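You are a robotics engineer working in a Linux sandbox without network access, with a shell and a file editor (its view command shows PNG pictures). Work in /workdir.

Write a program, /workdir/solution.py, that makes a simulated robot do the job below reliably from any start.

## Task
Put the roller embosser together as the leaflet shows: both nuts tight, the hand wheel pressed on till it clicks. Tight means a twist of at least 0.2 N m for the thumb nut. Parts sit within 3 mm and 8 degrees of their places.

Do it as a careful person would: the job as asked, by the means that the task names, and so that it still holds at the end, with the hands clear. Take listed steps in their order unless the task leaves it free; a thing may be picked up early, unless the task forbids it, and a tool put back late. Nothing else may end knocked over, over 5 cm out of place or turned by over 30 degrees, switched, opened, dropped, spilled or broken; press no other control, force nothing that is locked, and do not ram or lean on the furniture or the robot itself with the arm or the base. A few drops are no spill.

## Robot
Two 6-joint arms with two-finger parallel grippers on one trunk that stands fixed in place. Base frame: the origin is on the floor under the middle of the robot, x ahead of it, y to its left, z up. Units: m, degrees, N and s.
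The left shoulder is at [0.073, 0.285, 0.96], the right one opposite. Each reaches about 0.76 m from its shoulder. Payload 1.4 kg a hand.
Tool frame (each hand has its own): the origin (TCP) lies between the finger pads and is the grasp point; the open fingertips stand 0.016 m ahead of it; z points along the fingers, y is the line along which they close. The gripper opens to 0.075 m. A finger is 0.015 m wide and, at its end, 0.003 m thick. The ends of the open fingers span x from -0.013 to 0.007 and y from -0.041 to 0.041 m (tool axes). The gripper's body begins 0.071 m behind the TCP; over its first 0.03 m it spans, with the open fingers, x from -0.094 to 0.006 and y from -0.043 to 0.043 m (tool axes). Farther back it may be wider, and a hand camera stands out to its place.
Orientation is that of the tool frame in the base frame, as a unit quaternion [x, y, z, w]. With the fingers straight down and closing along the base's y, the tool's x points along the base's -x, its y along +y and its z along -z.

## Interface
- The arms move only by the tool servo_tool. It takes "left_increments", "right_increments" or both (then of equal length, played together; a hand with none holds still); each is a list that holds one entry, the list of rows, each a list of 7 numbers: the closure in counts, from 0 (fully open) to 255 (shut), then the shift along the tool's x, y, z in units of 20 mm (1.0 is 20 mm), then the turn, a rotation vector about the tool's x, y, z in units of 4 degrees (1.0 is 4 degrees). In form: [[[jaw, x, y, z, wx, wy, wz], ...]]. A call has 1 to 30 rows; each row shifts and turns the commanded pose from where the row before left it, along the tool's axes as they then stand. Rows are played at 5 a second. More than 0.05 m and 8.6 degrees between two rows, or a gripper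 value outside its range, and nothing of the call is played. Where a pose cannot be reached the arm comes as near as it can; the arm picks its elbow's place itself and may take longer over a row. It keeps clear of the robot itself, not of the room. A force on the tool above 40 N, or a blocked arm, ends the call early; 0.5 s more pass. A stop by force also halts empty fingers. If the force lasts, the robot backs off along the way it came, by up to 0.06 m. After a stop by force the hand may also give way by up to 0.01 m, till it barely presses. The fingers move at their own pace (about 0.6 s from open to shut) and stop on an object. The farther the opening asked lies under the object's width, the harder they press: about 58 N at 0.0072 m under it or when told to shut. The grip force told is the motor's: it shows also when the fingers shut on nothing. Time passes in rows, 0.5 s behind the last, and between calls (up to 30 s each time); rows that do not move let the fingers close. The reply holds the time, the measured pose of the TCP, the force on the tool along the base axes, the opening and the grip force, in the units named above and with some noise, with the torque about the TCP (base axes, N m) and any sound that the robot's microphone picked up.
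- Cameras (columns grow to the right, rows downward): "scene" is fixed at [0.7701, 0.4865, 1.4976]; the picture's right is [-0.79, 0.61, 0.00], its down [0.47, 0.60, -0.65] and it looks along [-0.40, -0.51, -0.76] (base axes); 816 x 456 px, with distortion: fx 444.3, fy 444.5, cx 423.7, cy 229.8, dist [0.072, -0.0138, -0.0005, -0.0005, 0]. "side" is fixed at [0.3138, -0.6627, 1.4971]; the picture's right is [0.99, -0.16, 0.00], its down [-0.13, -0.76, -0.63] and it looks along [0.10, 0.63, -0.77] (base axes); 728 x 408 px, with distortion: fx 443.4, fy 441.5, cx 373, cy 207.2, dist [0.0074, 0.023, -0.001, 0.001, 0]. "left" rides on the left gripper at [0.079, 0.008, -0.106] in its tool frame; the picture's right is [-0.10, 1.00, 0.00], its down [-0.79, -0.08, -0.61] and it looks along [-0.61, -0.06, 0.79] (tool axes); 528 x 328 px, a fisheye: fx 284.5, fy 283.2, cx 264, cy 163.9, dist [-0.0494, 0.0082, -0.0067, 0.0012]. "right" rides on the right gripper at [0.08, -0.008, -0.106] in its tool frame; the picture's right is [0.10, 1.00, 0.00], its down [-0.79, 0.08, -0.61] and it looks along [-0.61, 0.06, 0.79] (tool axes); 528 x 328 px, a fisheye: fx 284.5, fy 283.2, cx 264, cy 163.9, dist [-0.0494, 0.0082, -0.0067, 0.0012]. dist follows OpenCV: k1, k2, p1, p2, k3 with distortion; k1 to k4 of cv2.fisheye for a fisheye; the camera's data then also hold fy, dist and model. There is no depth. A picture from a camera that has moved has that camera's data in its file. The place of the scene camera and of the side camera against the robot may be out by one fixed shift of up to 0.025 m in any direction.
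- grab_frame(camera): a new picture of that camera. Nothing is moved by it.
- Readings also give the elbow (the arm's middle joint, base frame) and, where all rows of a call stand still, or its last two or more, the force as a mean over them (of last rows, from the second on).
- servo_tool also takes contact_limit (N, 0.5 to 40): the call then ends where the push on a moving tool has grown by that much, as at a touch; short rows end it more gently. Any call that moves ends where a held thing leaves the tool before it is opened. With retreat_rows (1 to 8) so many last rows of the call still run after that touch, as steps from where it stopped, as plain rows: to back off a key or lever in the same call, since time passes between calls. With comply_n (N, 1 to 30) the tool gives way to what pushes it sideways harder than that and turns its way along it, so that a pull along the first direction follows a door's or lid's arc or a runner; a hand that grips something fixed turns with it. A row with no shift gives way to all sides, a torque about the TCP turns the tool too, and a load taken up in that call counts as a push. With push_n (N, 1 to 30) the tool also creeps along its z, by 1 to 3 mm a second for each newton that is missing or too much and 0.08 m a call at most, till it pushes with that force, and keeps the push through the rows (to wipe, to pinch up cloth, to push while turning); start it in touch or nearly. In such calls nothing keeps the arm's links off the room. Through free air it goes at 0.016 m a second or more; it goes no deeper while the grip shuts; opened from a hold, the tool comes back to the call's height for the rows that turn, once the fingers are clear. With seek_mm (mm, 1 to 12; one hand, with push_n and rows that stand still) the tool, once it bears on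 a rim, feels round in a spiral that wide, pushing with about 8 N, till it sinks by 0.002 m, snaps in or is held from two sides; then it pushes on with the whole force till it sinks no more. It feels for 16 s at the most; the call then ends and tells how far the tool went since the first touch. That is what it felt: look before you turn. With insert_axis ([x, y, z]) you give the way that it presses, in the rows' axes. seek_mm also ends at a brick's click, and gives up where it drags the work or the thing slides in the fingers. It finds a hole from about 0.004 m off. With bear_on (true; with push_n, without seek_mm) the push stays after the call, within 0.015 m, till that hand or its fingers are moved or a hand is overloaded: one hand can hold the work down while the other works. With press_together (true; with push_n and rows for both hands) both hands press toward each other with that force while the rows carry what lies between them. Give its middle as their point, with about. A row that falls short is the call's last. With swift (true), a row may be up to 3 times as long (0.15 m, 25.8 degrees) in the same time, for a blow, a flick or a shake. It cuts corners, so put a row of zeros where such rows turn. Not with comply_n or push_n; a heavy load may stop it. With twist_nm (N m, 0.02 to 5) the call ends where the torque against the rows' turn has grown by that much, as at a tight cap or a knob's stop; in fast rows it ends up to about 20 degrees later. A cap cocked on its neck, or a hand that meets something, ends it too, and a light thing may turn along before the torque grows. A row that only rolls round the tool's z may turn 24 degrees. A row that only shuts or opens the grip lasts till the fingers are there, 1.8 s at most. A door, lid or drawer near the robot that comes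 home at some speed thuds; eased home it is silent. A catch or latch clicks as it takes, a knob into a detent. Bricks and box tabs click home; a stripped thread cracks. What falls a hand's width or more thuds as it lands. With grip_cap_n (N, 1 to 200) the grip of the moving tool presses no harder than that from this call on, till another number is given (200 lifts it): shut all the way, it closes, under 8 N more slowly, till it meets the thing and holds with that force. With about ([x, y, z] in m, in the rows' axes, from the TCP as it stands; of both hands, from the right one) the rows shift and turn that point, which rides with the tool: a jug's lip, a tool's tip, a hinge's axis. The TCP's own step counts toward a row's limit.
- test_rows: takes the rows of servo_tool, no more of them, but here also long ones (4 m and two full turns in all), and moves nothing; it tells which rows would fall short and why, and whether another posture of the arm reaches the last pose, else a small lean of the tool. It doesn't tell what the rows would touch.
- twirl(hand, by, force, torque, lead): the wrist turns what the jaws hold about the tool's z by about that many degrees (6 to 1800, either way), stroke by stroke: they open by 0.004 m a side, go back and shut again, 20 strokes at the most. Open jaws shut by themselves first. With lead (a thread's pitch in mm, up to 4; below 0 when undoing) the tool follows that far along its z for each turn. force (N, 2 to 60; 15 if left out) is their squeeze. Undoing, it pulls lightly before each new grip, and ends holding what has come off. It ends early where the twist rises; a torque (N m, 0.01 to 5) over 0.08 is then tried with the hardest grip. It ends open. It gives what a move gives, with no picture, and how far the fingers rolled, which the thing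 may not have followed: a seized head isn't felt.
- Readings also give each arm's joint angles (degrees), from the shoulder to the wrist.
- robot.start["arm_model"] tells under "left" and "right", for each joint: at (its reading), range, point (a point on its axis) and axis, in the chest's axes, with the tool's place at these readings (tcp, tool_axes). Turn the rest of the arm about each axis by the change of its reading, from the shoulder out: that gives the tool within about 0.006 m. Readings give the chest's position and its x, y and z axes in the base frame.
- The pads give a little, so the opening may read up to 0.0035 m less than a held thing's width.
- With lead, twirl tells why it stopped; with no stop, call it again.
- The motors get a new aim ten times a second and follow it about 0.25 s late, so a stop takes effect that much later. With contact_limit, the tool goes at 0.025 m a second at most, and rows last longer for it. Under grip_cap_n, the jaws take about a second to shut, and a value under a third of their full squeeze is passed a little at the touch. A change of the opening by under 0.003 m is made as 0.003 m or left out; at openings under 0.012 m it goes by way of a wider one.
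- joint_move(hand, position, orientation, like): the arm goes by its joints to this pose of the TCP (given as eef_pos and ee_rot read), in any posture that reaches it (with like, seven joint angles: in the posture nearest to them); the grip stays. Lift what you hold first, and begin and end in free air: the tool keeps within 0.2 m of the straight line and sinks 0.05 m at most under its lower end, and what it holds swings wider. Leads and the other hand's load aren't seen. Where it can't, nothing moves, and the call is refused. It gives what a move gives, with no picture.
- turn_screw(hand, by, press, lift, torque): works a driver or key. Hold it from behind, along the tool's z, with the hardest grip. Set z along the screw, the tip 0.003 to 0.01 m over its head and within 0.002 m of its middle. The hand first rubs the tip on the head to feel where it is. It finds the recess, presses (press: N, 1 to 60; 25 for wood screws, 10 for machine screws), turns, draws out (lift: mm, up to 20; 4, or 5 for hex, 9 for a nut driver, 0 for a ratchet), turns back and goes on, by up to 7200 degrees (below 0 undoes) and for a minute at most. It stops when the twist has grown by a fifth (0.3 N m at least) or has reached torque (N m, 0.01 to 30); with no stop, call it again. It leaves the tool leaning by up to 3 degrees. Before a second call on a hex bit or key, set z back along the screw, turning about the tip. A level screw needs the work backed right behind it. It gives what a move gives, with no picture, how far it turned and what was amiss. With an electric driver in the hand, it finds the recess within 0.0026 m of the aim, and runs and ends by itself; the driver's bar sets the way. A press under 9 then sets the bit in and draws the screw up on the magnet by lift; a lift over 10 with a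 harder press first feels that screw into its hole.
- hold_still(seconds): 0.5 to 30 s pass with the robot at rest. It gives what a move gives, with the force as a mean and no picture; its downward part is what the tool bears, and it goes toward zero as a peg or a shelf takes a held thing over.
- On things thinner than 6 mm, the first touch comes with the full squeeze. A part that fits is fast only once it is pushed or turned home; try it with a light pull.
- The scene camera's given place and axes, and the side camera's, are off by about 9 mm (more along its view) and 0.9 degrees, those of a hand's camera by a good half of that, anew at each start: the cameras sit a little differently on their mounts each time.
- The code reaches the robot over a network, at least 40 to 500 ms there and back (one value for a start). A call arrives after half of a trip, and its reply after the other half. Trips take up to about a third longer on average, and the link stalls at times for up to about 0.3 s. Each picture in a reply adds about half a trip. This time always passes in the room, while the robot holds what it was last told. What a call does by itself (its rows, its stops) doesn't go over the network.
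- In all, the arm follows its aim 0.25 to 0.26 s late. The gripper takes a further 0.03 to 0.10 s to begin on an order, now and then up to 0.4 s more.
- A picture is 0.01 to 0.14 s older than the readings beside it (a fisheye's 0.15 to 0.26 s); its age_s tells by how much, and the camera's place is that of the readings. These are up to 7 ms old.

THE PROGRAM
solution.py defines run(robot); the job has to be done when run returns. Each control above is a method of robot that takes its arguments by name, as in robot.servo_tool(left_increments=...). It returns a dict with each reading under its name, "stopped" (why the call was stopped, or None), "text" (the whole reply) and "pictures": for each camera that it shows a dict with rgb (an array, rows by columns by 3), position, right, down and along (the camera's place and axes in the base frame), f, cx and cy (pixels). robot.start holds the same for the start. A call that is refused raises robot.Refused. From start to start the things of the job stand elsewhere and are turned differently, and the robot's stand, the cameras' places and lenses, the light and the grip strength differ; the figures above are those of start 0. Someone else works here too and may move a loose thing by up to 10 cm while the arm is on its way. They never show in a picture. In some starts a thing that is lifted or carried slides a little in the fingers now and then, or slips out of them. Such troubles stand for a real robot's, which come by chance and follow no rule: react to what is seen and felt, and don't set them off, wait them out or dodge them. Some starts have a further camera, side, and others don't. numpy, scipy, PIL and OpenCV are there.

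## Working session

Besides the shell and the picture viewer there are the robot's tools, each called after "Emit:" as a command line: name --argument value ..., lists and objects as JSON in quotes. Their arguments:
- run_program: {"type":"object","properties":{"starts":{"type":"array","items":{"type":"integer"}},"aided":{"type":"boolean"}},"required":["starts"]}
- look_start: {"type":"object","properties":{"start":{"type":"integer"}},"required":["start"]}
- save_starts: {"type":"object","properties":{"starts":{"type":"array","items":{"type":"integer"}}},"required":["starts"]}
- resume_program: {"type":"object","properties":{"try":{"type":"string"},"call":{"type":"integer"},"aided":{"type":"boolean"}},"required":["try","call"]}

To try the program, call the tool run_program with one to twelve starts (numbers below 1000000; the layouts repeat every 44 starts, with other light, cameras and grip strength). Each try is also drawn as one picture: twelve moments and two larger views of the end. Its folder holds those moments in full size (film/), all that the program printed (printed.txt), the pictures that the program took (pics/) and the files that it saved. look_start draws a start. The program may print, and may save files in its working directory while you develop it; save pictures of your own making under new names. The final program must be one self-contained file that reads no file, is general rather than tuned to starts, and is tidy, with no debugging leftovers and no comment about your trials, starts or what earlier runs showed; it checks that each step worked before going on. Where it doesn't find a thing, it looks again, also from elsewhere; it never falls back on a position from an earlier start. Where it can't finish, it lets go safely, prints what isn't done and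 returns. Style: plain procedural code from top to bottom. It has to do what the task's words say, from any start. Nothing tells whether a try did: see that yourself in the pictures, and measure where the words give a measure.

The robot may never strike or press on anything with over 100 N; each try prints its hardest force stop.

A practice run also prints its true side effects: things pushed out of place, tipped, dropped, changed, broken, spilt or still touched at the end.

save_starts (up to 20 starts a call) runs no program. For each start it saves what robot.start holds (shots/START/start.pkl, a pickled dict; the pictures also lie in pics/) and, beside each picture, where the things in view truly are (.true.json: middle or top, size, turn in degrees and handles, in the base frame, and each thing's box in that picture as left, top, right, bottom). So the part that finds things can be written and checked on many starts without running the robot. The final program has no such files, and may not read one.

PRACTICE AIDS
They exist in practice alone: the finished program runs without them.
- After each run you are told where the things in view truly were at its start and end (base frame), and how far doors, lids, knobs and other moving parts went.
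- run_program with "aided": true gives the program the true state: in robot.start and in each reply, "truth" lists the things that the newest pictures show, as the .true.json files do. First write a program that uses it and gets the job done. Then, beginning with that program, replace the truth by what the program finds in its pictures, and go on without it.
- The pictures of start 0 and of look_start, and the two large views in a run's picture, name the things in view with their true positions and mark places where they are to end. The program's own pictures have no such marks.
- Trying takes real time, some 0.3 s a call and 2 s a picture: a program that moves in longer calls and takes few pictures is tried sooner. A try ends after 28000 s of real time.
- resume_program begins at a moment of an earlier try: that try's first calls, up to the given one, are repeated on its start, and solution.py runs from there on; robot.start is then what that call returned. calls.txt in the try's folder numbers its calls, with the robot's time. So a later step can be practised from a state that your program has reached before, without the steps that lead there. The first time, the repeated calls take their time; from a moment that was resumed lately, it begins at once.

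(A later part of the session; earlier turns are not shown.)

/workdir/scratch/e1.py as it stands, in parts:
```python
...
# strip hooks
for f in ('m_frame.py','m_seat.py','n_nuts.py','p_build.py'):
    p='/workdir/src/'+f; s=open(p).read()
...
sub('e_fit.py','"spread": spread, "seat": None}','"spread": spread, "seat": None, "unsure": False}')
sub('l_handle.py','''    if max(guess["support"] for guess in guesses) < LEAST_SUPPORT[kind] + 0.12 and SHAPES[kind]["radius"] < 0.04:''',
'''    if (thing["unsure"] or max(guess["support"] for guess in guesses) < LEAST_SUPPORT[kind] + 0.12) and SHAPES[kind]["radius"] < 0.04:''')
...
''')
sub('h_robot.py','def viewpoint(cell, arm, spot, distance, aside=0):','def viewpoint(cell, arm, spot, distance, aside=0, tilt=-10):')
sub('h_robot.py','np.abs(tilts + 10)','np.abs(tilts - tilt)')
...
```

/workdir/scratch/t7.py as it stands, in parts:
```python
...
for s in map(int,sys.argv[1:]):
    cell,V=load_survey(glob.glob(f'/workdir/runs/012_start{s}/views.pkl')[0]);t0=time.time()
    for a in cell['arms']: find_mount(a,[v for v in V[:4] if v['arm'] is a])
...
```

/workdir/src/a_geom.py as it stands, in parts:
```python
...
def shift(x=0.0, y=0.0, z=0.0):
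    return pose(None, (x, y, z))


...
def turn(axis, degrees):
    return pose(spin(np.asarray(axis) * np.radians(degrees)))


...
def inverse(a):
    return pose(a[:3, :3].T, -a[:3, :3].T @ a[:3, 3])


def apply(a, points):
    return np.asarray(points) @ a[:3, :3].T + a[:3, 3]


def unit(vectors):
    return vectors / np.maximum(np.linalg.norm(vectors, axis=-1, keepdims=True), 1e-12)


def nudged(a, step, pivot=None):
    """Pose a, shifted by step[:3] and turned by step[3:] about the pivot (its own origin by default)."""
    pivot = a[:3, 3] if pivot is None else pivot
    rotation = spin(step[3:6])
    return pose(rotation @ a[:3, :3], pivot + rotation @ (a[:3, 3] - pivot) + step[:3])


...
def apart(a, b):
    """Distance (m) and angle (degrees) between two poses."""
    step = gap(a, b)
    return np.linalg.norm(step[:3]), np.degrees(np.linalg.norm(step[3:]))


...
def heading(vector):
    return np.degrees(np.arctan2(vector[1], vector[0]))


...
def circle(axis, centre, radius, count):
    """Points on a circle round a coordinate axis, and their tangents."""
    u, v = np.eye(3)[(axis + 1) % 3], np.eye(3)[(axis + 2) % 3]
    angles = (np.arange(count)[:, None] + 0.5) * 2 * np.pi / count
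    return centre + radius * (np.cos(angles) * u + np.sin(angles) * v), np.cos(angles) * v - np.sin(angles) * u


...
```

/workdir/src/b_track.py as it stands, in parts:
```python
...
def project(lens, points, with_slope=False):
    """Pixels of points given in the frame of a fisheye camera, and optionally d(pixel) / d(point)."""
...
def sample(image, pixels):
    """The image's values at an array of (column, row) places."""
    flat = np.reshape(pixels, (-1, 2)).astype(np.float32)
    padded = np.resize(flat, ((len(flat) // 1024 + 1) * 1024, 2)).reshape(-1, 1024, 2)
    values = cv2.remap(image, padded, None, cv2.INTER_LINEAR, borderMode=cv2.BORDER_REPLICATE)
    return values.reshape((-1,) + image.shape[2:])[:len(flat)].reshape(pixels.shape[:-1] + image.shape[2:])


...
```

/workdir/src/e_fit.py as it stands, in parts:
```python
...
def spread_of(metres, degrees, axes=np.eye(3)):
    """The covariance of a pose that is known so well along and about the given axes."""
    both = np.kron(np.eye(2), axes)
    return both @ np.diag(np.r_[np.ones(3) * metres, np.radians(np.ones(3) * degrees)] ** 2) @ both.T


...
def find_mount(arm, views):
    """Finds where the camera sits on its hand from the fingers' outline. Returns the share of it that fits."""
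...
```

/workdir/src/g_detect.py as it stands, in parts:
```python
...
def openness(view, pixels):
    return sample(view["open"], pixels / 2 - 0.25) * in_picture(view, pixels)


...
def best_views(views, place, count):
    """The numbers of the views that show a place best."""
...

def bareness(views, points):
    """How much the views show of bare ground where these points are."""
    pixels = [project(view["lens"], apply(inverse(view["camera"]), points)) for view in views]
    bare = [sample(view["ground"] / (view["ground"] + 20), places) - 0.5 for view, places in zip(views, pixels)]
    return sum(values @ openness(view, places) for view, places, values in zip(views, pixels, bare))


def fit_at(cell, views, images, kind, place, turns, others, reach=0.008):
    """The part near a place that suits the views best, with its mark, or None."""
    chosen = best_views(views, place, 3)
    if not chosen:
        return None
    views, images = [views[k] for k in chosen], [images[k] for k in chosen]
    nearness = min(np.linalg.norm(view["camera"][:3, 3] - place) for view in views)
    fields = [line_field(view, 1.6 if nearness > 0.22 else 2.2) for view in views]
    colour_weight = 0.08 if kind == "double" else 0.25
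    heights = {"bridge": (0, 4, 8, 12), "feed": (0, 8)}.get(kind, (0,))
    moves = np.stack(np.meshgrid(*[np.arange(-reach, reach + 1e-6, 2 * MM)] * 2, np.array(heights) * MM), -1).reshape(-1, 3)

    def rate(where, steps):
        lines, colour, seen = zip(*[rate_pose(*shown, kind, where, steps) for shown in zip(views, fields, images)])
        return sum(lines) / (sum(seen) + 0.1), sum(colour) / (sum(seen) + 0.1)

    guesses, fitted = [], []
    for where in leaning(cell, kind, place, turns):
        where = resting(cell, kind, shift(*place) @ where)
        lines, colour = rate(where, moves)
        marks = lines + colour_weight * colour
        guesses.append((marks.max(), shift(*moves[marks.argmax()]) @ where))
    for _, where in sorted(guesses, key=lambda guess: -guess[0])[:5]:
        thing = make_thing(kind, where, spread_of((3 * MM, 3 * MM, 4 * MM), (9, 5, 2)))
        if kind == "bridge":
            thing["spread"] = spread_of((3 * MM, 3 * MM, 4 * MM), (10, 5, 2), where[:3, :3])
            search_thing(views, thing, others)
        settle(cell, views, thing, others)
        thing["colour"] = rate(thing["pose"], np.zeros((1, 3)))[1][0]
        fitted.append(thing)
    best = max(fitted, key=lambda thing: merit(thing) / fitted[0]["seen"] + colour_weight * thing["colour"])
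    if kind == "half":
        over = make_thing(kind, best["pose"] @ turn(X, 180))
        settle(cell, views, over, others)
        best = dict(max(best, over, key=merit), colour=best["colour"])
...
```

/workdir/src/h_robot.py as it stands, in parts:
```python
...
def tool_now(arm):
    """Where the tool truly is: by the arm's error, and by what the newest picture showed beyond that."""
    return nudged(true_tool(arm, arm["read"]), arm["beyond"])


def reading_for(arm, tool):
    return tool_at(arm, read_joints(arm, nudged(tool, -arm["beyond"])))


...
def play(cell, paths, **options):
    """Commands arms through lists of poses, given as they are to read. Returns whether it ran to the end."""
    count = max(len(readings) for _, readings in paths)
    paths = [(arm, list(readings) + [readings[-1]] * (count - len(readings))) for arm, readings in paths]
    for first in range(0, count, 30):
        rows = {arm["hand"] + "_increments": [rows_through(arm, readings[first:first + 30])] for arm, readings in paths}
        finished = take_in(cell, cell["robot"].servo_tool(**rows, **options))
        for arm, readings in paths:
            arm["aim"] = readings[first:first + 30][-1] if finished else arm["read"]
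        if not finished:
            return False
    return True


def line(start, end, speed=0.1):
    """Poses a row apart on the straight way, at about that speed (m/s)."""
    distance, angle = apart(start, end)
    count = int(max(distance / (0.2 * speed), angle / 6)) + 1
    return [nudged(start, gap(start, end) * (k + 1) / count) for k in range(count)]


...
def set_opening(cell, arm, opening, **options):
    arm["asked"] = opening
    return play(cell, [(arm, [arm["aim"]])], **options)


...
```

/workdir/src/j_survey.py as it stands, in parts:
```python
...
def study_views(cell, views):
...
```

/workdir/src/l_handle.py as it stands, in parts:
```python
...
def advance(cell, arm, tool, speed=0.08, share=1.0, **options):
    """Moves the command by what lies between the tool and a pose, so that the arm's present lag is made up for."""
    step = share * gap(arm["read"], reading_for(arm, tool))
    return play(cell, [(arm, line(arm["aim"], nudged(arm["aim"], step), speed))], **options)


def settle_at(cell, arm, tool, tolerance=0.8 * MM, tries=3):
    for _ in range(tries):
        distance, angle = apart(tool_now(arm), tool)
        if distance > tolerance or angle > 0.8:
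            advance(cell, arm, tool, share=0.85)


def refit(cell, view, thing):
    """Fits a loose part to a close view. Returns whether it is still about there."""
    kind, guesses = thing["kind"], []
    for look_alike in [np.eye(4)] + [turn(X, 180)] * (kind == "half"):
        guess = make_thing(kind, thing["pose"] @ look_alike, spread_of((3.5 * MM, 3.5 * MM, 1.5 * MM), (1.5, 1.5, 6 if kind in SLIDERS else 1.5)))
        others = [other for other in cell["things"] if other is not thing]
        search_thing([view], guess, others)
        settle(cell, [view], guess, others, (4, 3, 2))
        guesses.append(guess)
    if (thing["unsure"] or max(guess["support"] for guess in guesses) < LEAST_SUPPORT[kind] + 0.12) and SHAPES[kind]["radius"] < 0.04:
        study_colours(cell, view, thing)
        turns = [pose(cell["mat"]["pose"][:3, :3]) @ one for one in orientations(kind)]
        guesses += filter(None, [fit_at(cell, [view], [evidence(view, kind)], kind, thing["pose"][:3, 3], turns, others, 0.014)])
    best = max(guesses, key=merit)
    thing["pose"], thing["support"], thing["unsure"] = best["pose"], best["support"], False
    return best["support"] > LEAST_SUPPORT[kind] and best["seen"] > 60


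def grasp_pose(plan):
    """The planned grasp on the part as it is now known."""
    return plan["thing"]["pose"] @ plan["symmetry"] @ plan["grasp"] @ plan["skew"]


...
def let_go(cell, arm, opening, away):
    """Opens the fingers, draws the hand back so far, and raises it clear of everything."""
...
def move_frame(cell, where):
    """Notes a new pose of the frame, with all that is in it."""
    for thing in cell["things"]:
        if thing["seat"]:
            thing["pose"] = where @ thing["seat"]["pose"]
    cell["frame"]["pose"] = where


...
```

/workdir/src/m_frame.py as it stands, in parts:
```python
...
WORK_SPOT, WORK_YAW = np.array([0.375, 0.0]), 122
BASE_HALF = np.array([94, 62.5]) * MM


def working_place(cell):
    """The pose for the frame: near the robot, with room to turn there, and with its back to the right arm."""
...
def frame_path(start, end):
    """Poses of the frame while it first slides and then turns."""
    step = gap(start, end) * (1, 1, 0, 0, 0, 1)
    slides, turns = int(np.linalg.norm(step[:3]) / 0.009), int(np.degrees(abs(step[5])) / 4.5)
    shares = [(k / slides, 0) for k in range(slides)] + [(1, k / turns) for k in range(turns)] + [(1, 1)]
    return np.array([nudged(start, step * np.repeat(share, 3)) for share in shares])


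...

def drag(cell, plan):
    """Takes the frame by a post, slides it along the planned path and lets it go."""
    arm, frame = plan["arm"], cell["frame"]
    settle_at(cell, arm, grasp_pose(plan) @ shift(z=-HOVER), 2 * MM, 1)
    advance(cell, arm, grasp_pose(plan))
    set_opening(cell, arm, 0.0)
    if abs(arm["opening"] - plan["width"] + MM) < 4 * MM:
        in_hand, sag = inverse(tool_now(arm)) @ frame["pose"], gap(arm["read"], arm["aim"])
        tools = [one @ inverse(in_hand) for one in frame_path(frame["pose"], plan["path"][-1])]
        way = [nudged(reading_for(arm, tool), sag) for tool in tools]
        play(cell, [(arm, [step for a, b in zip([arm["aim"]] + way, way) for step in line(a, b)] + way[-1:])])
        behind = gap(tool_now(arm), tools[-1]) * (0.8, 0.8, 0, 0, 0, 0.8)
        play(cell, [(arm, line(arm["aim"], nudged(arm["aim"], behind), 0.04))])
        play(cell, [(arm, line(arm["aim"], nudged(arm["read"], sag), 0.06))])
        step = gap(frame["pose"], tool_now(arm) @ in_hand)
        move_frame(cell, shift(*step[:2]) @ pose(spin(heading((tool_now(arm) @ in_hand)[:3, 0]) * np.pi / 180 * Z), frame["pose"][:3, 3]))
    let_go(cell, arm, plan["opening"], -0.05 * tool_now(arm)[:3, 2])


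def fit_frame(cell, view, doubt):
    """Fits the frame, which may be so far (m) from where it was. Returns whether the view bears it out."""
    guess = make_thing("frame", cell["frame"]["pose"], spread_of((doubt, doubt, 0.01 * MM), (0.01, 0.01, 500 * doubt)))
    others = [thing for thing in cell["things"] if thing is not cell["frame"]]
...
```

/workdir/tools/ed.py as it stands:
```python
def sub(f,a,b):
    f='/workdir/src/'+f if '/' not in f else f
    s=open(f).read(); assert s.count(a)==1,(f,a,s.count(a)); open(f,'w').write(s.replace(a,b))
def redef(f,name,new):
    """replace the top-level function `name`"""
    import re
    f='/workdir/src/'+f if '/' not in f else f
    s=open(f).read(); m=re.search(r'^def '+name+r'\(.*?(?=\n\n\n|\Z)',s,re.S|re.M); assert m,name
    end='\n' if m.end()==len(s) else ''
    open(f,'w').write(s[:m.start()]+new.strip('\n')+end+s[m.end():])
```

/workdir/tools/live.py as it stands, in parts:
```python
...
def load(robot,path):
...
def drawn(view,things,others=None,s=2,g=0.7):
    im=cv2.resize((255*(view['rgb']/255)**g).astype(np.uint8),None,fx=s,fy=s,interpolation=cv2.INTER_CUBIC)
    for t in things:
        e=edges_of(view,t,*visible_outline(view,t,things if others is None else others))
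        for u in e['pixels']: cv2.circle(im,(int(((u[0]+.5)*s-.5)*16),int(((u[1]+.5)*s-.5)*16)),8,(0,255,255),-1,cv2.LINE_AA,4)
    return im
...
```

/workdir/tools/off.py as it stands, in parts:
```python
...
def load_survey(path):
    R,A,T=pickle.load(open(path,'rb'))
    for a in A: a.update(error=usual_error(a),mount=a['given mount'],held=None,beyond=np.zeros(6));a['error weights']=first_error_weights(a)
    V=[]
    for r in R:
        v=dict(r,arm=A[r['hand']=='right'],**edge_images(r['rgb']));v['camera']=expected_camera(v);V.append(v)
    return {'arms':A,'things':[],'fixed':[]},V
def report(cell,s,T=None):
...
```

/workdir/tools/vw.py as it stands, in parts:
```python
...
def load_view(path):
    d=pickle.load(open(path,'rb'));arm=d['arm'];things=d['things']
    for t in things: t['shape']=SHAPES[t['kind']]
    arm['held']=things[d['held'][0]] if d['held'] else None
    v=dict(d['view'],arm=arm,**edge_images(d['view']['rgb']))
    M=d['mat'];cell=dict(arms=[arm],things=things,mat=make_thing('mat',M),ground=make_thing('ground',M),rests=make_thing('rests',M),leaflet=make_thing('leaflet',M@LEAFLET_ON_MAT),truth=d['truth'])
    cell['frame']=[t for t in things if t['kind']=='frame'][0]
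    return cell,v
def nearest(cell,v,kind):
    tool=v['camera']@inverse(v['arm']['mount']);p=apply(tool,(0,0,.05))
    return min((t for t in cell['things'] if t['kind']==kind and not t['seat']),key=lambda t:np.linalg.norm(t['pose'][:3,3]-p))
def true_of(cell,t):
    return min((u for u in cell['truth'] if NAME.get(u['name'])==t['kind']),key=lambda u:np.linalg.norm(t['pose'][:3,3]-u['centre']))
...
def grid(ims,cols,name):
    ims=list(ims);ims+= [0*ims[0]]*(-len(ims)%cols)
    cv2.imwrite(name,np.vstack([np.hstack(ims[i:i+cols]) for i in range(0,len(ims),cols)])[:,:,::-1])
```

View /workdir/scratch/h1.png

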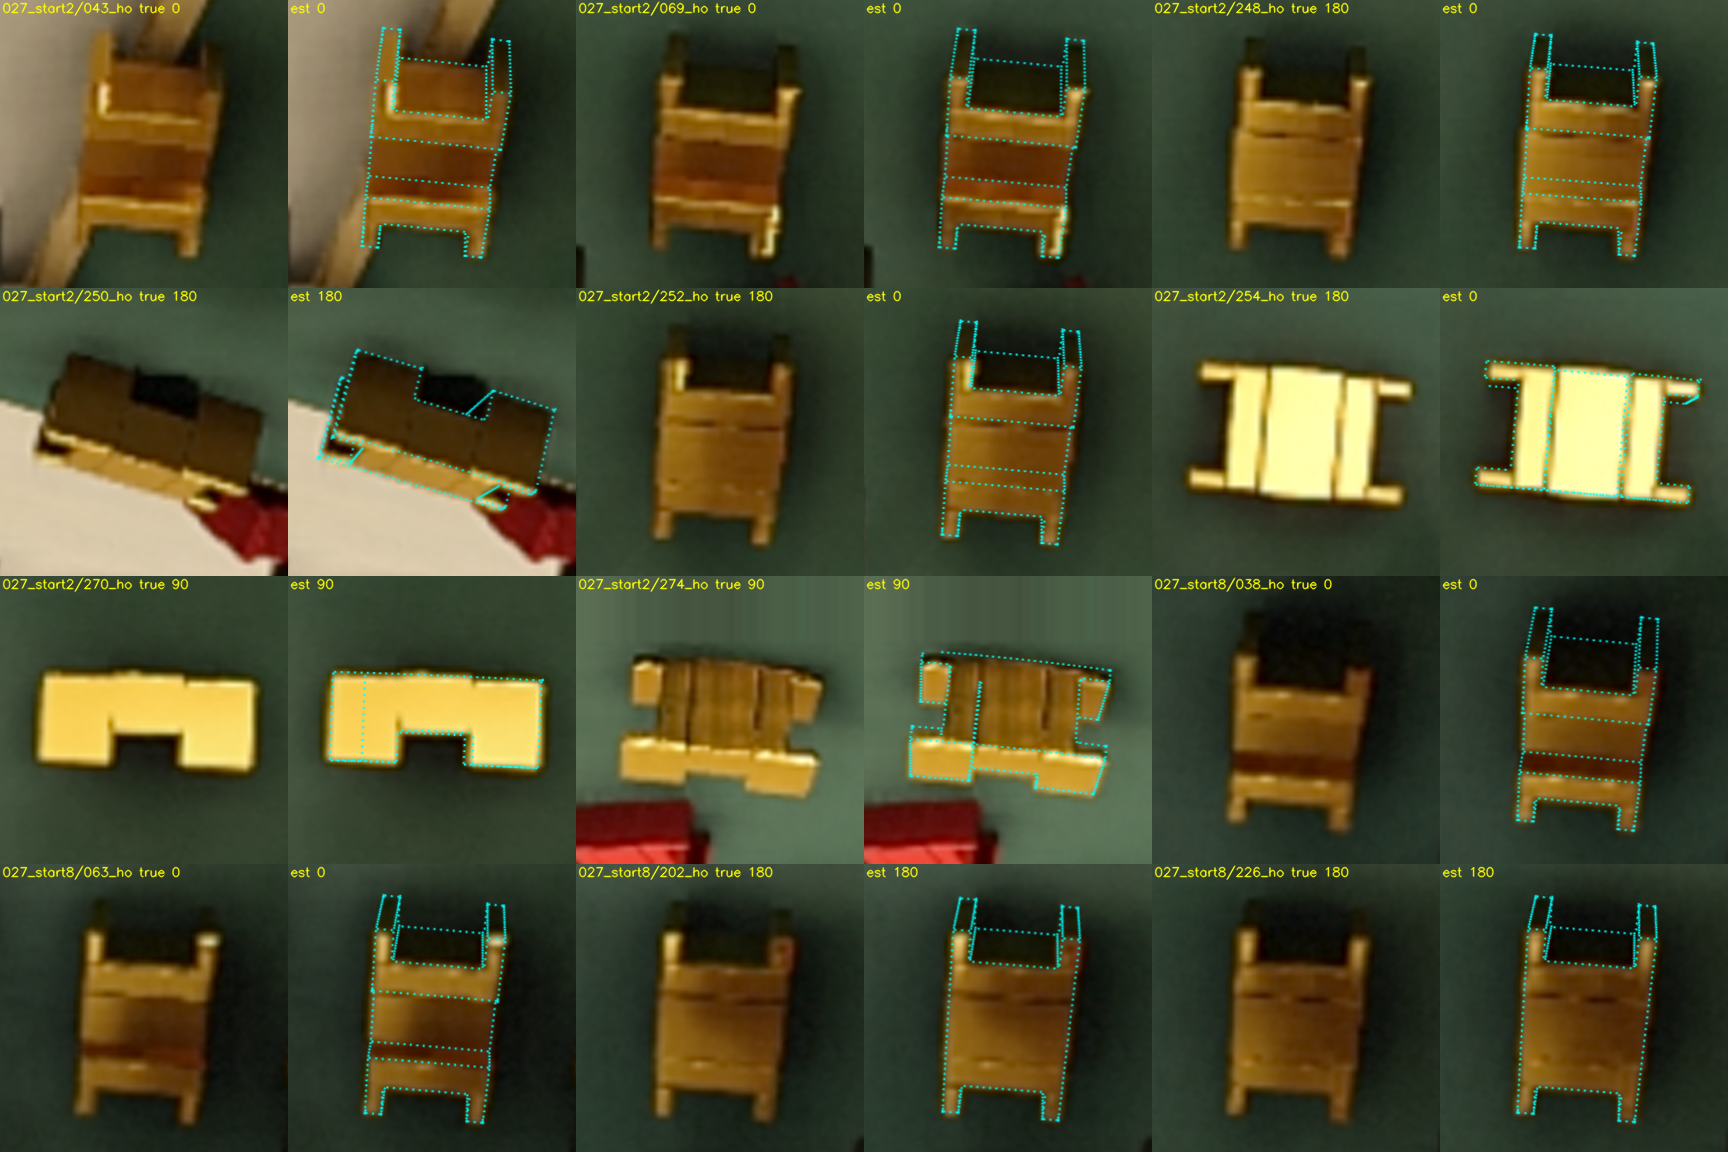

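```bash
cd /workdir; ls runs/*/*.pkl | grep -v '027_' | tr '\n' ' ' | cut -c1-1800; echo; grep -l load_survey scratch/*.py | tail -3; cat $(grep -l load_survey scratch/*.py | tail -1) | head -30
```

```text
runs/007_start0/shots.pkl runs/008_start10/shots.pkl runs/008_start14/shots.pkl runs/008_start16/shots.pkl runs/008_start20/shots.pkl runs/008_start26/shots.pkl runs/008_start28/shots.pkl runs/009_start19/shots.pkl runs/012_start1/views.pkl runs/012_start12/views.pkl runs/012_start16/views.pkl runs/012_start19/views.pkl runs/012_start26/views.pkl runs/012_start28/views.pkl runs/012_start3/views.pkl runs/012_start32/views.pkl runs/012_start37/views.pkl runs/012_start39/views.pkl runs/012_start6/views.pkl runs/012_start9/views.pkl runs/013_start32/surveyed.pkl runs/014_start32/above.pkl runs/017_start32/s0.pkl runs/017_start32/s1.pkl runs/018_start32/s0.pkl runs/018_start32/s1.pkl runs/018_start32/s10.pkl runs/018_start32/s2.pkl runs/018_start32/s3.pkl runs/018_start32/s4.pkl runs/018_start32/s5.pkl runs/018_start32/s6.pkl runs/018_start32/s7.pkl runs/018_start32/s8.pkl runs/018_start32/s9.pkl runs/018_start32/surveyed.pkl runs/019_start32/s0.pkl runs/019_start32/s1.pkl runs/019_start32/s10.pkl runs/019_start32/s2.pkl runs/019_start32/s3.pkl runs/019_start32/s4.pkl runs/019_start32/s5.pkl runs/019_start32/s6.pkl runs/019_start32/s7.pkl runs/019_start32/s8.pkl runs/019_start32/s9.pkl runs/020_start32/s10.pkl runs/020_start32/s2.pkl runs/020_start32/s3.pkl runs/020_start32/s4.pkl runs/020_start32/s5.pkl runs/020_start32/s6.pkl runs/020_start32/s7.pkl runs/020_start32/s8.pkl runs/020_start32/s9.pkl runs/021_start32/nut0.pkl runs/021_start32/nut1.pkl runs/022_start32/nut0.pkl runs/022_start32/nut1.pkl runs/025_start32/w0.pkl runs/025_start32/w1.pkl runs/026_start32/c0.pkl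 runs/028_start7/grip.pkl 

scratch/t10.py
scratch/t7.py
scratch/t8.py
import sys; sys.path[:0]=['/workdir/tools']
from off import *
ims=[];lab=[];K=sys.argv[1]
for s in map(int,sys.argv[2:]):
    cell,V=load_survey(glob.glob(f'/workdir/runs/*_start{s}/views.pkl')[0])
    for a in cell['arms']:
        mine=[v for v in V if v['arm'] is a];find_mount(a,mine[:4]);find_white(a,mine)
    cell['mat']=mat=find_mat(V);align_with_mat(V,mat,cell['arms']);adjust(V,[mat],(2,2,2),[],CAMERA_SPREAD)
    cell['fixed']=[make_thing('ground',mat['pose']),make_thing('rests',mat['pose'])]
    for v in V: study_colours(cell,v)
    T=truth_of(s);things=[]
    w=[t for t in T if t['name']=='hand wheel'][0];M=shift(*w['centre'])@turn(Z,w['yaw']+180)@shift(-.026,.19,-.024)
    for kind,n in COUNTS.items():
        if kind==K: break
        for f in detect(cell,V,kind,n,things)[:n]:
            things.append(f)
            for v in V: cover(v,f['shape']['pieces'],f['pose'],f['shape']['radius'])
    E=[evidence(v,K) for v in V];a,wt=from_above(cell,V,E,.015)
    im=cv2.resize(np.dstack([(a+1)*127,(a+1)*127,np.where(wt<0.3,200,(a+1)*127)]).clip(0,255).astype(np.uint8),None,fx=2,fy=2)
    px=lambda p:(int((p[1]-GRID[0,0,1])*500),int((p[0]-GRID[0,0,0])*500))
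    for t in T:
        if NAME.get(t['name'])==K: cv2.circle(im,px(apply(inverse(M),t['centre'])),12,(0,255,0),1)
    for i,(p,_) in enumerate(likely_places(cell,V,E,K,9)): cv2.putText(im,str(i),px(apply(inverse(mat['pose']),p)),0,.4,(255,0,0),1)
    ims.append(im);lab.append(s)
sheet(ims,'/workdir/scratch/a.png',2,1.2,lab)
```

```bash
cd /workdir; cat > scratch/h2.py <<'EOF'
import sys; sys.path.insert(0,'/workdir/tools')
from vw import *
for s in map(int,sys.argv[1:]):
    cell,V=load_survey(f'/workdir/runs/012_start{s}/views.pkl')
    for a in cell['arms']: find_mount(a,[v for v in V if v['arm'] is a][:2])
    study_views(cell,V);print(s,report(cell,s),flush=True)
    out=[]
    for t in cell['things']:
        if t['kind']=='half':
            C=cell['mat']['pose'];T=truth_of(s);w=[u for u in T if u['name']=='hand wheel'][0];M=shift(*w['centre'])@turn(Z,w['yaw']+180)@shift(-.026,.19,-.024)
            c=(M@inverse(C)@t['pose'])[:3,3];u=min((u for u in T if u['name']=='half bearing'),key=lambda u:np.linalg.norm(c-u['centre']))
            vs=[V[k] for k in best_views(V,t['pose'][:3,3],3)]
            out.append((t['pose'],u['tilt'],[dict({k:v[k] for k in('rgb','lens','camera','opening')},arm={k:v['arm'][k] for k in ('mount','white')}) for v in vs]))
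    pickle.dump(out,open(f'/workdir/scratch/halves{s}.pkl','wb'))
EOF
export OMP_NUM_THREADS=1 OPENBLAS_NUM_THREADS=1; (python3 scratch/h2.py 1 12 16 19 26 28 > scratch/h2a.txt 2>&1 &) ; python3 scratch/h2.py 3 32 37 39 6 9; sleep 5; cat scratch/h2a.txt
```

```text
3 mat 0.93 [ 0.14  1.19 -0.91] fra 55 bri 60 rub 35 flo 49 fee 59 whe 56 pad 50 54 hal 47 46 47 48 dou 46 !!MISSING nut 78 74
32 mat 0.96 [-0.21  1.15 -2.3 ] fra 57 bri 68 rub 42 flo 50 fee 69 whe 63 pad 54 54 hal 52 56 48 49 dou 49 48 nut 80 72
37 mat 0.96 [-0.1   0.75 -1.77] fra 59 bri 60 rub 25!!(19,0|90) flo 45 fee 63 whe 61 pad 56 62 hal 56 53 48 53 dou 54 53 nut 82 74
39 mat 0.93 [ 0.52  1.59 -2.04] fra 57 bri 63 rub 41 flo 43 fee 59 whe 53 pad 47 48 hal 47 46 42 45 dou 43 50 nut 71 67
6 mat 0.96 [-0.08  1.47 -1.23] fra 54 bri 60 rub 44 flo 52 fee 62 whe 66 pad 59 49 hal 44 50 55 47 dou 44 !!MISSING nut 77 68
9 mat 0.94 [ 1.3   1.16 -2.39] fra 55 bri 52 rub 39 flo 48 fee 60 whe 59 pad 62 46 hal 47 51 49 44 dou 41 45 nut 81 62
1 mat 0.94 [ 1.89 -1.12  0.01] fra 56 bri 63 rub 34 flo 48 fee 62 whe 61 pad 49 59 hal 54 53 50 52 dou 50 49 nut 79 60
12 mat 0.94 [ 1.21 -2.87 -1.1 ] fra 60 bri 61 rub 41 flo 41 fee 59 whe 59 pad 50 61 hal 53 50 46 52 dou 45 51 nut 81 70
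16 mat 0.94 [-0.27 -0.71 -2.63] fra 57 bri 65 rub 38 flo 43 fee 68 whe 57 pad 51 59 hal 52 49 46 45 dou 51 !!MISSING nut 81 75
19 mat 0.93 [ 0.05  0.95 -3.02] fra 54 bri 60 rub 35 flo 46 fee 65 whe 52 pad 48 48 hal 49 45 45 41 dou 46 !!MISSING nut 77 71
26 mat 0.94 [ 0.19 -2.73 -1.95] fra 55 bri 48 rub 39 flo 49 fee 65 whe 64 pad 50 52 hal 46 48 51 47 dou 48 47 nut 61 55
28 mat 0.93 [-1.11 -1.22 -2.41] fra 57 bri 59 rub 39 flo 40 fee 61 whe 56 pad 52 51 hal 50 47 44 49 dou 45 40 nut 65 59
```

```bash
cd /workdir; cat > scratch/h3.py <<'EOF'
import sys; sys.path.insert(0,'/workdir/tools')
from vw import *
def feats(view,where):
    """for the +z side: per face (area px, contrast vector)"""
    logs=np.log(cv2.GaussianBlur(view['rgb'],(0,0),0.5).astype(np.float32)+6);local=inverse(view['camera'])@where;eye=inverse(local)[:3,3];out=[]
    ys=np.r_[-8.3,np.arange(-4.2,4.3,1.2),8.3]
    for normal,pts in ((Z,[(x,0,7) for x in range(-7,8,2)]),(np.sign(eye[0])*X,[(9.5*np.sign(eye[0]),0,z) for z in (3.3,4.2,5.1,5.8)])):
        P=(np.array(pts)[None]+ys[:,None,None]*Y)*MM
        facing=unit(eye-P.mean((0,1)))@normal
        col=np.median(sample(logs,project(view['lens'],apply(local,P.reshape(-1,3))).reshape(len(ys),-1,2)),1)
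        ref=col[0]+(col[-1]-col[0])*((ys[1:-1]+8.3)/16.6)[:,None]
        d=col[1:-1]-ref;d=(d[1:]+d[:-1])/2
        red=d[:,0]-d[:,1];dark=-d[:,1]
        out.append((facing,red[np.abs(red).argmax()],dark[np.abs(dark).argmax()],np.abs(col[0]-col[-1]).max()))
    return out
rows=[]
for p in glob.glob('scratch/halves*.pkl'):
    for P,tilt,vs in pickle.load(open(p,'rb')):
        for v in vs: rows.append((p[14:-4],P,tilt,v))
for p in sorted(glob.glob('runs/027_start[278]/*hover_half.view')):
    cell,v=load_view(p);t=nearest(cell,v,'half');rows.append(('H'+p[14:19],t['pose'],true_of(cell,t)['tilt'],v))
res={0:[],1:[]}
for name,P,tilt,v in rows:
    if abs(P[2,2])<.6 or abs(tilt-90)<20: continue
    if P[2,2]<0: P=P@turn(X,180)
    top,side=feats(v,P);res[int(tilt<90)].append((name,np.linalg.norm(v['camera'][:3,3]-P[:3,3]),*top,*side))
im=np.full((600,1200,3),255,np.uint8)
for k,c in((0,(255,0,0)),(1,(0,0,255))):
    for r in res[k]:
        cv2.circle(im,(int(150+r[3]*600),int(450-r[4]*250)),6 if r[0][0]=='H' else 3,c,1)
        if r[6]>.2: cv2.circle(im,(int(900+r[7]*300),int(300-r[8]*200)),3,c,1)
cv2.line(im,(150,0),(150,600),(0,0,0));cv2.line(im,(0,450),(600,450),(0,0,0));cv2.line(im,(900,0),(900,600),(0,0,0));cv2.line(im,(600,300),(1200,300),(0,0,0))
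cv2.imwrite('scratch/h3.png',im);print(len(res[0]),len(res[1]))
EOF
export OMP_NUM_THREADS=1; python3 scratch/h3.py
```

```text
78 75
```

View /workdir/scratch/h3.png

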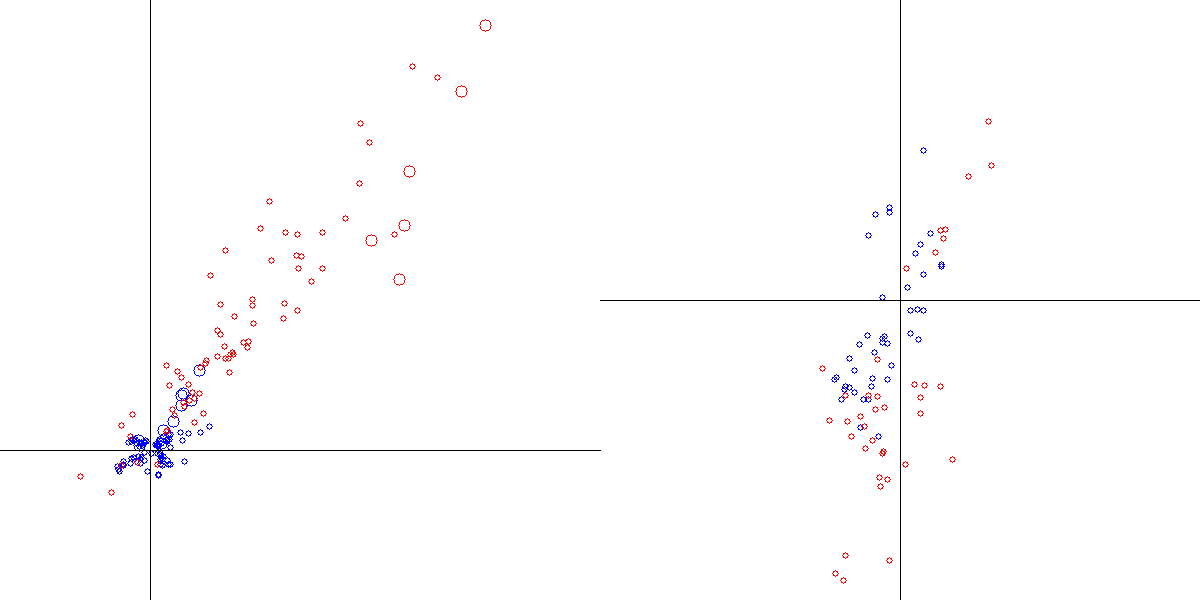

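```bash
cd /workdir; cat > scratch/r1.py <<'EOF'
import sys; sys.path.insert(0,'/workdir/tools')
from vw import *
ims=[]
for s in (37,):
    cell,V=load_survey(f'/workdir/runs/012_start{s}/views.pkl')
    for a in cell['arms']: find_mount(a,[v for v in V if v['arm'] is a][:2])
    study_views(cell,V)
    t=[t for t in cell['things'] if t['kind']=='rubber'][0]
    for k in best_views(V,apply(t['pose'],(0,0,0)),3): ims.append(drawn(V[k],[t],cell['things'],s=2)[:,:]); print(bareness([V[k]],apply(t['pose'],STUB)),bareness([V[k]],apply(t['pose'],-STUB)))
for p in sorted(glob.glob('runs/027_start[278]/*hover_rubber.view')):
    cell,v=load_view(p);t=nearest(cell,v,'rubber');ims.append(drawn(v,[t],cell['things']))
grid([cv2.resize(i,None,fx=.8,fy=.8,interpolation=cv2.INTER_AREA) for i in ims],2,'scratch/h1.png')
EOF
export OMP_NUM_THREADS=1; python3 scratch/r1.py
```

```text
0.0 4.7641997
0.0 -3.314352
0.0 2.9796133
```

View /workdir/scratch/h1.png

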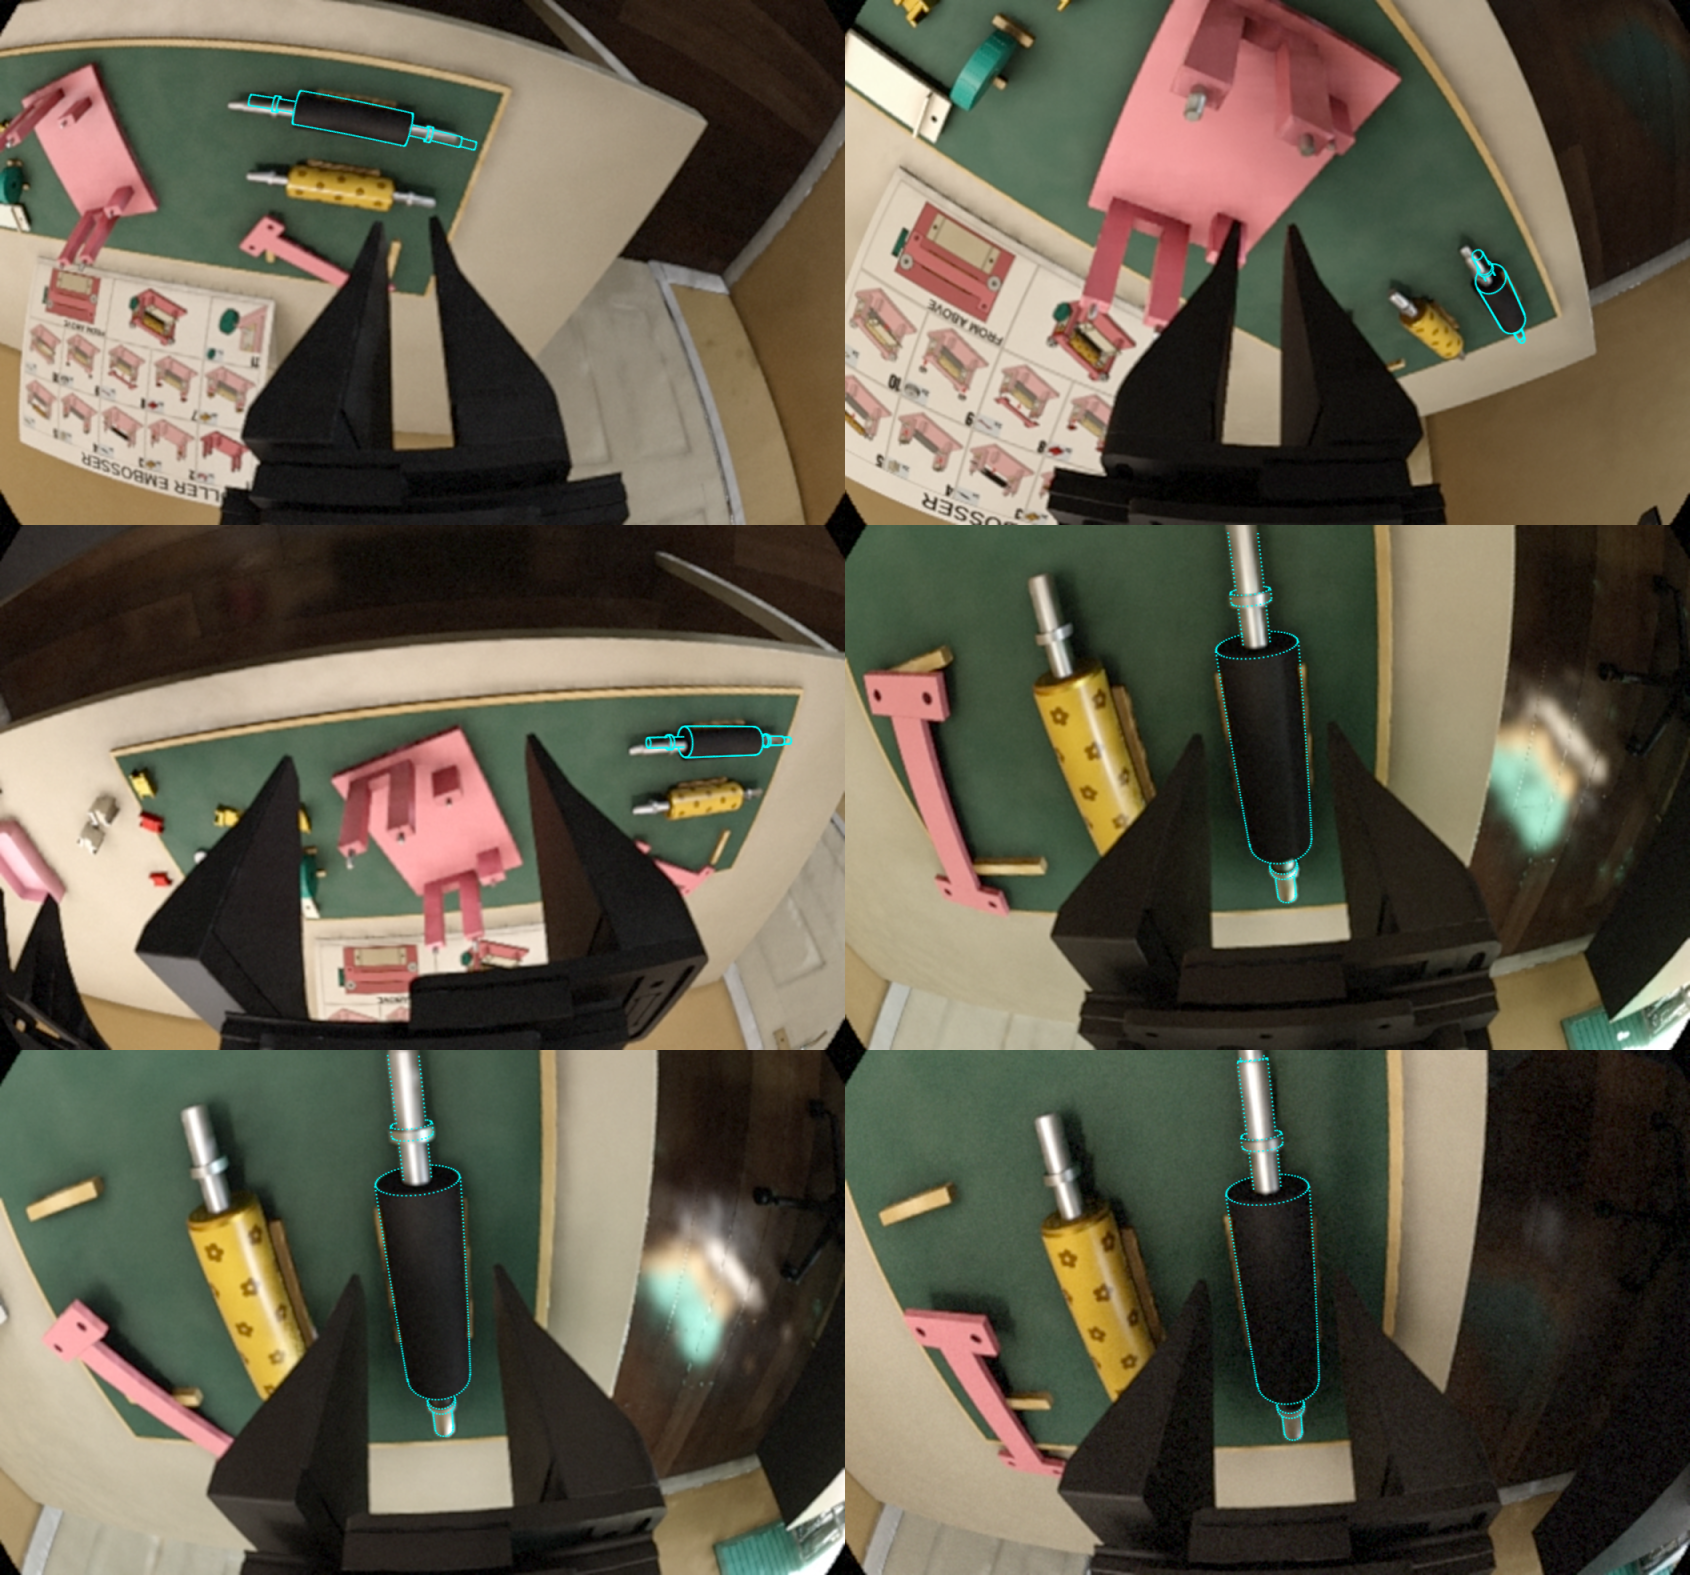

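```bash
cd /workdir; cat > scratch/e2.py <<'EOF'
import sys,re; sys.path.insert(0,'/workdir/tools')
from ed import *
sub('g_detect.py','''        if kind == "bridge":
            thing["spread"] = spread_of((3 * MM, 3 * MM, 4 * MM), (10, 5, 2), where[:3, :3])
''','''        if kind in ROLLERS + ("bridge",):
            thing["spread"] = spread_of((3 * MM, 3 * MM, 4 * MM), (10, 5, 2) if kind == "bridge" else (0.1, 0.3, 2), where[:3, :3])
''')
sub('g_detect.py','''def bareness(views, points):
    """How much the views show of bare ground where these points are."""
    pixels = [project(view["lens"], apply(inverse(view["camera"]), points)) for view in views]
    bare = [sample(view["ground"] / (view["ground"] + 20), places) - 0.5 for view, places in zip(views, pixels)]
    return sum(values @ openness(view, places) for view, places, values in zip(views, pixels, bare))
''','''def bareness(views, points):
    """How much the views show of bare ground where these points are and just beside them."""
    total = 0.0
    for view in views:
        pixels = project(view["lens"], apply(inverse(view["camera"]), points))
        bare = cv2.erode(view["ground"] / (view["ground"] + 20), np.ones((3, 3)))
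        total += (sample(bare, pixels) - 0.5) @ openness(view, pixels)
    return total


def with_groove(view, found, before):
    """The pose of a half bearing, turned over if need be: the wall of its groove shows dark red, its back doesn't."""
    eye = unit((inverse(found) @ view["camera"])[:3, 3])
    if abs(eye[0]) > 0.7:
        return found
    if abs(eye[2]) < 0.5 or abs(eye[1]) < 0.25 * abs(eye[2]):
        return found if found[:3, 2] @ before[:3, 2] > 0 else found @ turn(X, 180)
    facing = found if eye[2] > 0 else found @ turn(X, 180)
    top = np.array([[(x, y, 7) for x in range(-7, 8, 2)] for y in np.r_[-8.3, 8.3, -4.2:4.3:1.2]]) * MM
    pixels = project(view["lens"], apply(inverse(view["camera"]) @ facing, top.reshape(-1, 3))).reshape(len(top), -1, 2)
    logs = np.log(sample(cv2.GaussianBlur(view["rgb"], (0, 0), 0.5).astype(np.float32), pixels) + 6)
    redness = np.median(logs[..., 0] - logs[..., 1], axis=1)
    return facing if (redness[2:-1] + redness[3:]).max() - redness[:2].sum() > 0.36 else facing @ turn(X, 180)
''')
sub('l_handle.py','''    best = max(guesses, key=merit)
''','''    best = max(guesses, key=merit)
    if kind == "half":
        best["pose"] = with_groove(view, best["pose"], thing["pose"])
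''')
# long steps are split
sub('h_robot.py','''    count = max(len(readings) for _, readings in paths)
''','''    if not options.get("swift"):
        paths = [(arm, [step for a, b in zip([arm["aim"]] + list(readings), readings) for step in line(a, b, 0.24, 8.4)]) for arm, readings in paths]
    count = max(len(readings) for _, readings in paths)
''')
sub('h_robot.py','''def line(start, end, speed=0.1):
    """Poses a row apart on the straight way, at about that speed (m/s)."""
    distance, angle = apart(start, end)
    count = int(max(distance / (0.2 * speed), angle / 6)) + 1''','''def line(start, end, speed=0.1, degrees=6):
    """Poses a row apart on the straight way, at about that speed (m/s) and with at most so many degrees a row."""
    distance, angle = apart(start, end)
    count = int(max(distance / (0.2 * speed), angle / degrees)) + 1''')
sub('h_robot.py','''    if not options.get("swift"):
        paths = [(arm, [step for a, b in zip([arm["aim"]] + list(readings), readings) for step in line(a, b, 0.24, 8.4)]) for arm, readings in paths]
''','''    limits = (0.7, 25) if options.get("swift") else (0.24, 8.4)
    paths = [(arm, [step for a, b in zip([arm["aim"]] + readings, readings) for step in line(a, b, *limits)]) for arm, readings in paths]
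''')
redef('m_frame.py','drag','''
def drag(cell, plan):
    """Takes the frame by a post, lifts that end off the mat, slides it along the planned path and lets it go."""
    arm, frame = plan["arm"], cell["frame"]
    settle_at(cell, arm, grasp_pose(plan) @ shift(z=-HOVER), 2 * MM, 1)
    advance(cell, arm, grasp_pose(plan))
    set_opening(cell, arm, 0.0)
    if abs(arm["opening"] - plan["width"] + MM) < 4 * MM:
        in_hand, sag = inverse(tool_now(arm)) @ frame["pose"], gap(arm["read"], arm["aim"])
        tools = [one @ inverse(in_hand) for one in frame_path(frame["pose"], plan["path"][-1])]
        way = [shift(z=EASING) @ nudged(reading_for(arm, tool), sag) for tool in tools]
        moving = play(cell, [(arm, line(arm["aim"], way[0], 0.06) + way + way[-1:])])
        for _ in range(3):
            behind = gap(tool_now(arm) @ in_hand, plan["path"][-1]) * (1, 1, 0, 0, 0, 1)
            if moving and (np.linalg.norm(behind[:2]) > 8 * MM or abs(behind[5]) > np.radians(3)):
                pivot = (arm["aim"] @ in_hand)[:3, 3]
                moving = play(cell, [(arm, line(arm["aim"], nudged(arm["aim"], 0.8 * behind, pivot), 0.05))])
        rested = tool_now(arm) @ in_hand
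        move_frame(cell, shift(*rested[:2, 3], frame["pose"][2, 3]) @ turn(Z, heading(rested[:3, 0])))
        play(cell, [(arm, line(arm["aim"], nudged(reading_for(arm, frame["pose"] @ inverse(in_hand)), sag), 0.04))])
    let_go(cell, arm, plan["opening"], -0.05 * tool_now(arm)[:3, 2])
''')
sub('m_frame.py','''BASE_HALF = np.array([94, 62.5]) * MM
''','''BASE_HALF = np.array([94, 62.5]) * MM
# With its aim this far above the grasp, the soft arm bears a good half of the frame's weight.
EASING = 0.024
''')
EOF
python3 scratch/e2.py; cat > scratch/r2.py <<'EOF'
import sys; sys.path.insert(0,'/workdir/tools')
from vw import *
import off
_b=off.bareness
def bb(v,p):
    r=_b(v,p);print('  bare %.1f'%r,end='');return r
off.bareness=bb
for s in map(int,sys.argv[1:]):
    cell,V=load_survey(f'/workdir/runs/012_start{s}/views.pkl')
    for a in cell['arms']: find_mount(a,[v for v in V if v['arm'] is a][:2])
    study_views(cell,V);print(' ',s,report(cell,s),flush=True)
EOF
export OMP_NUM_THREADS=1 OPENBLAS_NUM_THREADS=1; (python3 scratch/r2.py 1 12 16 19 26 28 > scratch/h2a.txt 2>&1 &) ; python3 scratch/r2.py 3 32 37 39 6 9; sleep 5; cat scratch/h2a.txt
```

```text
  bare -15.1  bare 10.1  3 mat 0.93 [ 0.13  1.2  -0.9 ] fra 55 bri 60 rub 35 flo 49 fee 59 whe 56 pad 50 54 hal 47 46 47 49 dou 46 !!MISSING nut 78 74
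  bare -21.0  bare -1.7  32 mat 0.96 [-0.18  1.16 -2.3 ] fra 57 bri 68 rub 42 flo 50 fee 69 whe 63 pad 54 54 hal 52 56 48 49 dou 49 48 nut 80 72
  bare -21.0  bare 6.2  37 mat 0.96 [-0.11  0.77 -1.83] fra 59 bri 60 rub 40 flo 45 fee 63 whe 61 pad 56 62 hal 56 53 48 53 dou 53 53 nut 82 74
  bare -21.0  bare 10.0  39 mat 0.93 [ 0.6   1.6  -2.05] fra 57 bri 63 rub 41 flo 43 fee 59 whe 53 pad 47 48 hal 47 46 42 45 dou 43 50 nut 71 67
  bare -21.0  bare 6.4  6 mat 0.96 [-0.07  1.47 -1.23] fra 54 bri 60 rub 45 flo 52 fee 62 whe 66 pad 60 49 hal 44 50 55 47 dou 44 !!MISSING nut 77 68
  bare -20.3  bare 5.0  9 mat 0.94 [ 1.31  1.16 -2.39] fra 55 bri 52 rub 39 flo 48 fee 60 whe 59 pad 62 46 hal 47 51 49 44 dou 41 45 nut 81 62
  bare -21.0  bare 4.3  1 mat 0.94 [ 1.82 -1.1   0.04] fra 56 bri 63 rub 33 flo 48 fee 62 whe 61 pad 49 59 hal 54 53 50 52 dou 50 49 nut 79 60
  bare -21.0  bare 10.6  12 mat 0.94 [ 1.24 -2.87 -1.11] fra 60 bri 61 rub 41 flo 40 fee 59 whe 59 pad 50 61 hal 53 50 46 52 dou 45 51 nut 81 70
  bare -21.0  bare 3.0  16 mat 0.94 [-0.26 -0.71 -2.64] fra 57 bri 65 rub 38 flo 43 fee 68 whe 57 pad 51 60 hal 52 49 46 45 dou 51 !!MISSING nut 81 75
  bare -14.0  bare -2.6  19 mat 0.93 [ 0.05  0.94 -3.01] fra 54 bri 60 rub 35 flo 46 fee 65 whe 52 pad 48 48 hal 49 45 45 41 dou 46 !!MISSING nut 77 71
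  bare -21.0  bare 11.2  26 mat 0.94 [ 0.22 -2.72 -1.96] fra 55 bri 48 rub 39 flo 49 fee 65 whe 64 pad 50 52 hal 46 48 52 45!!(1,140|45) dou 48 47 nut 61 55
  bare -21.0  bare 6.8  28 mat 0.92 [-1.12 -1.24 -2.41] fra 57 bri 59 rub 39 flo 40 fee 61 whe 56 pad 52 51 hal 50 47 44 49 dou 45 40 nut 65 59
```

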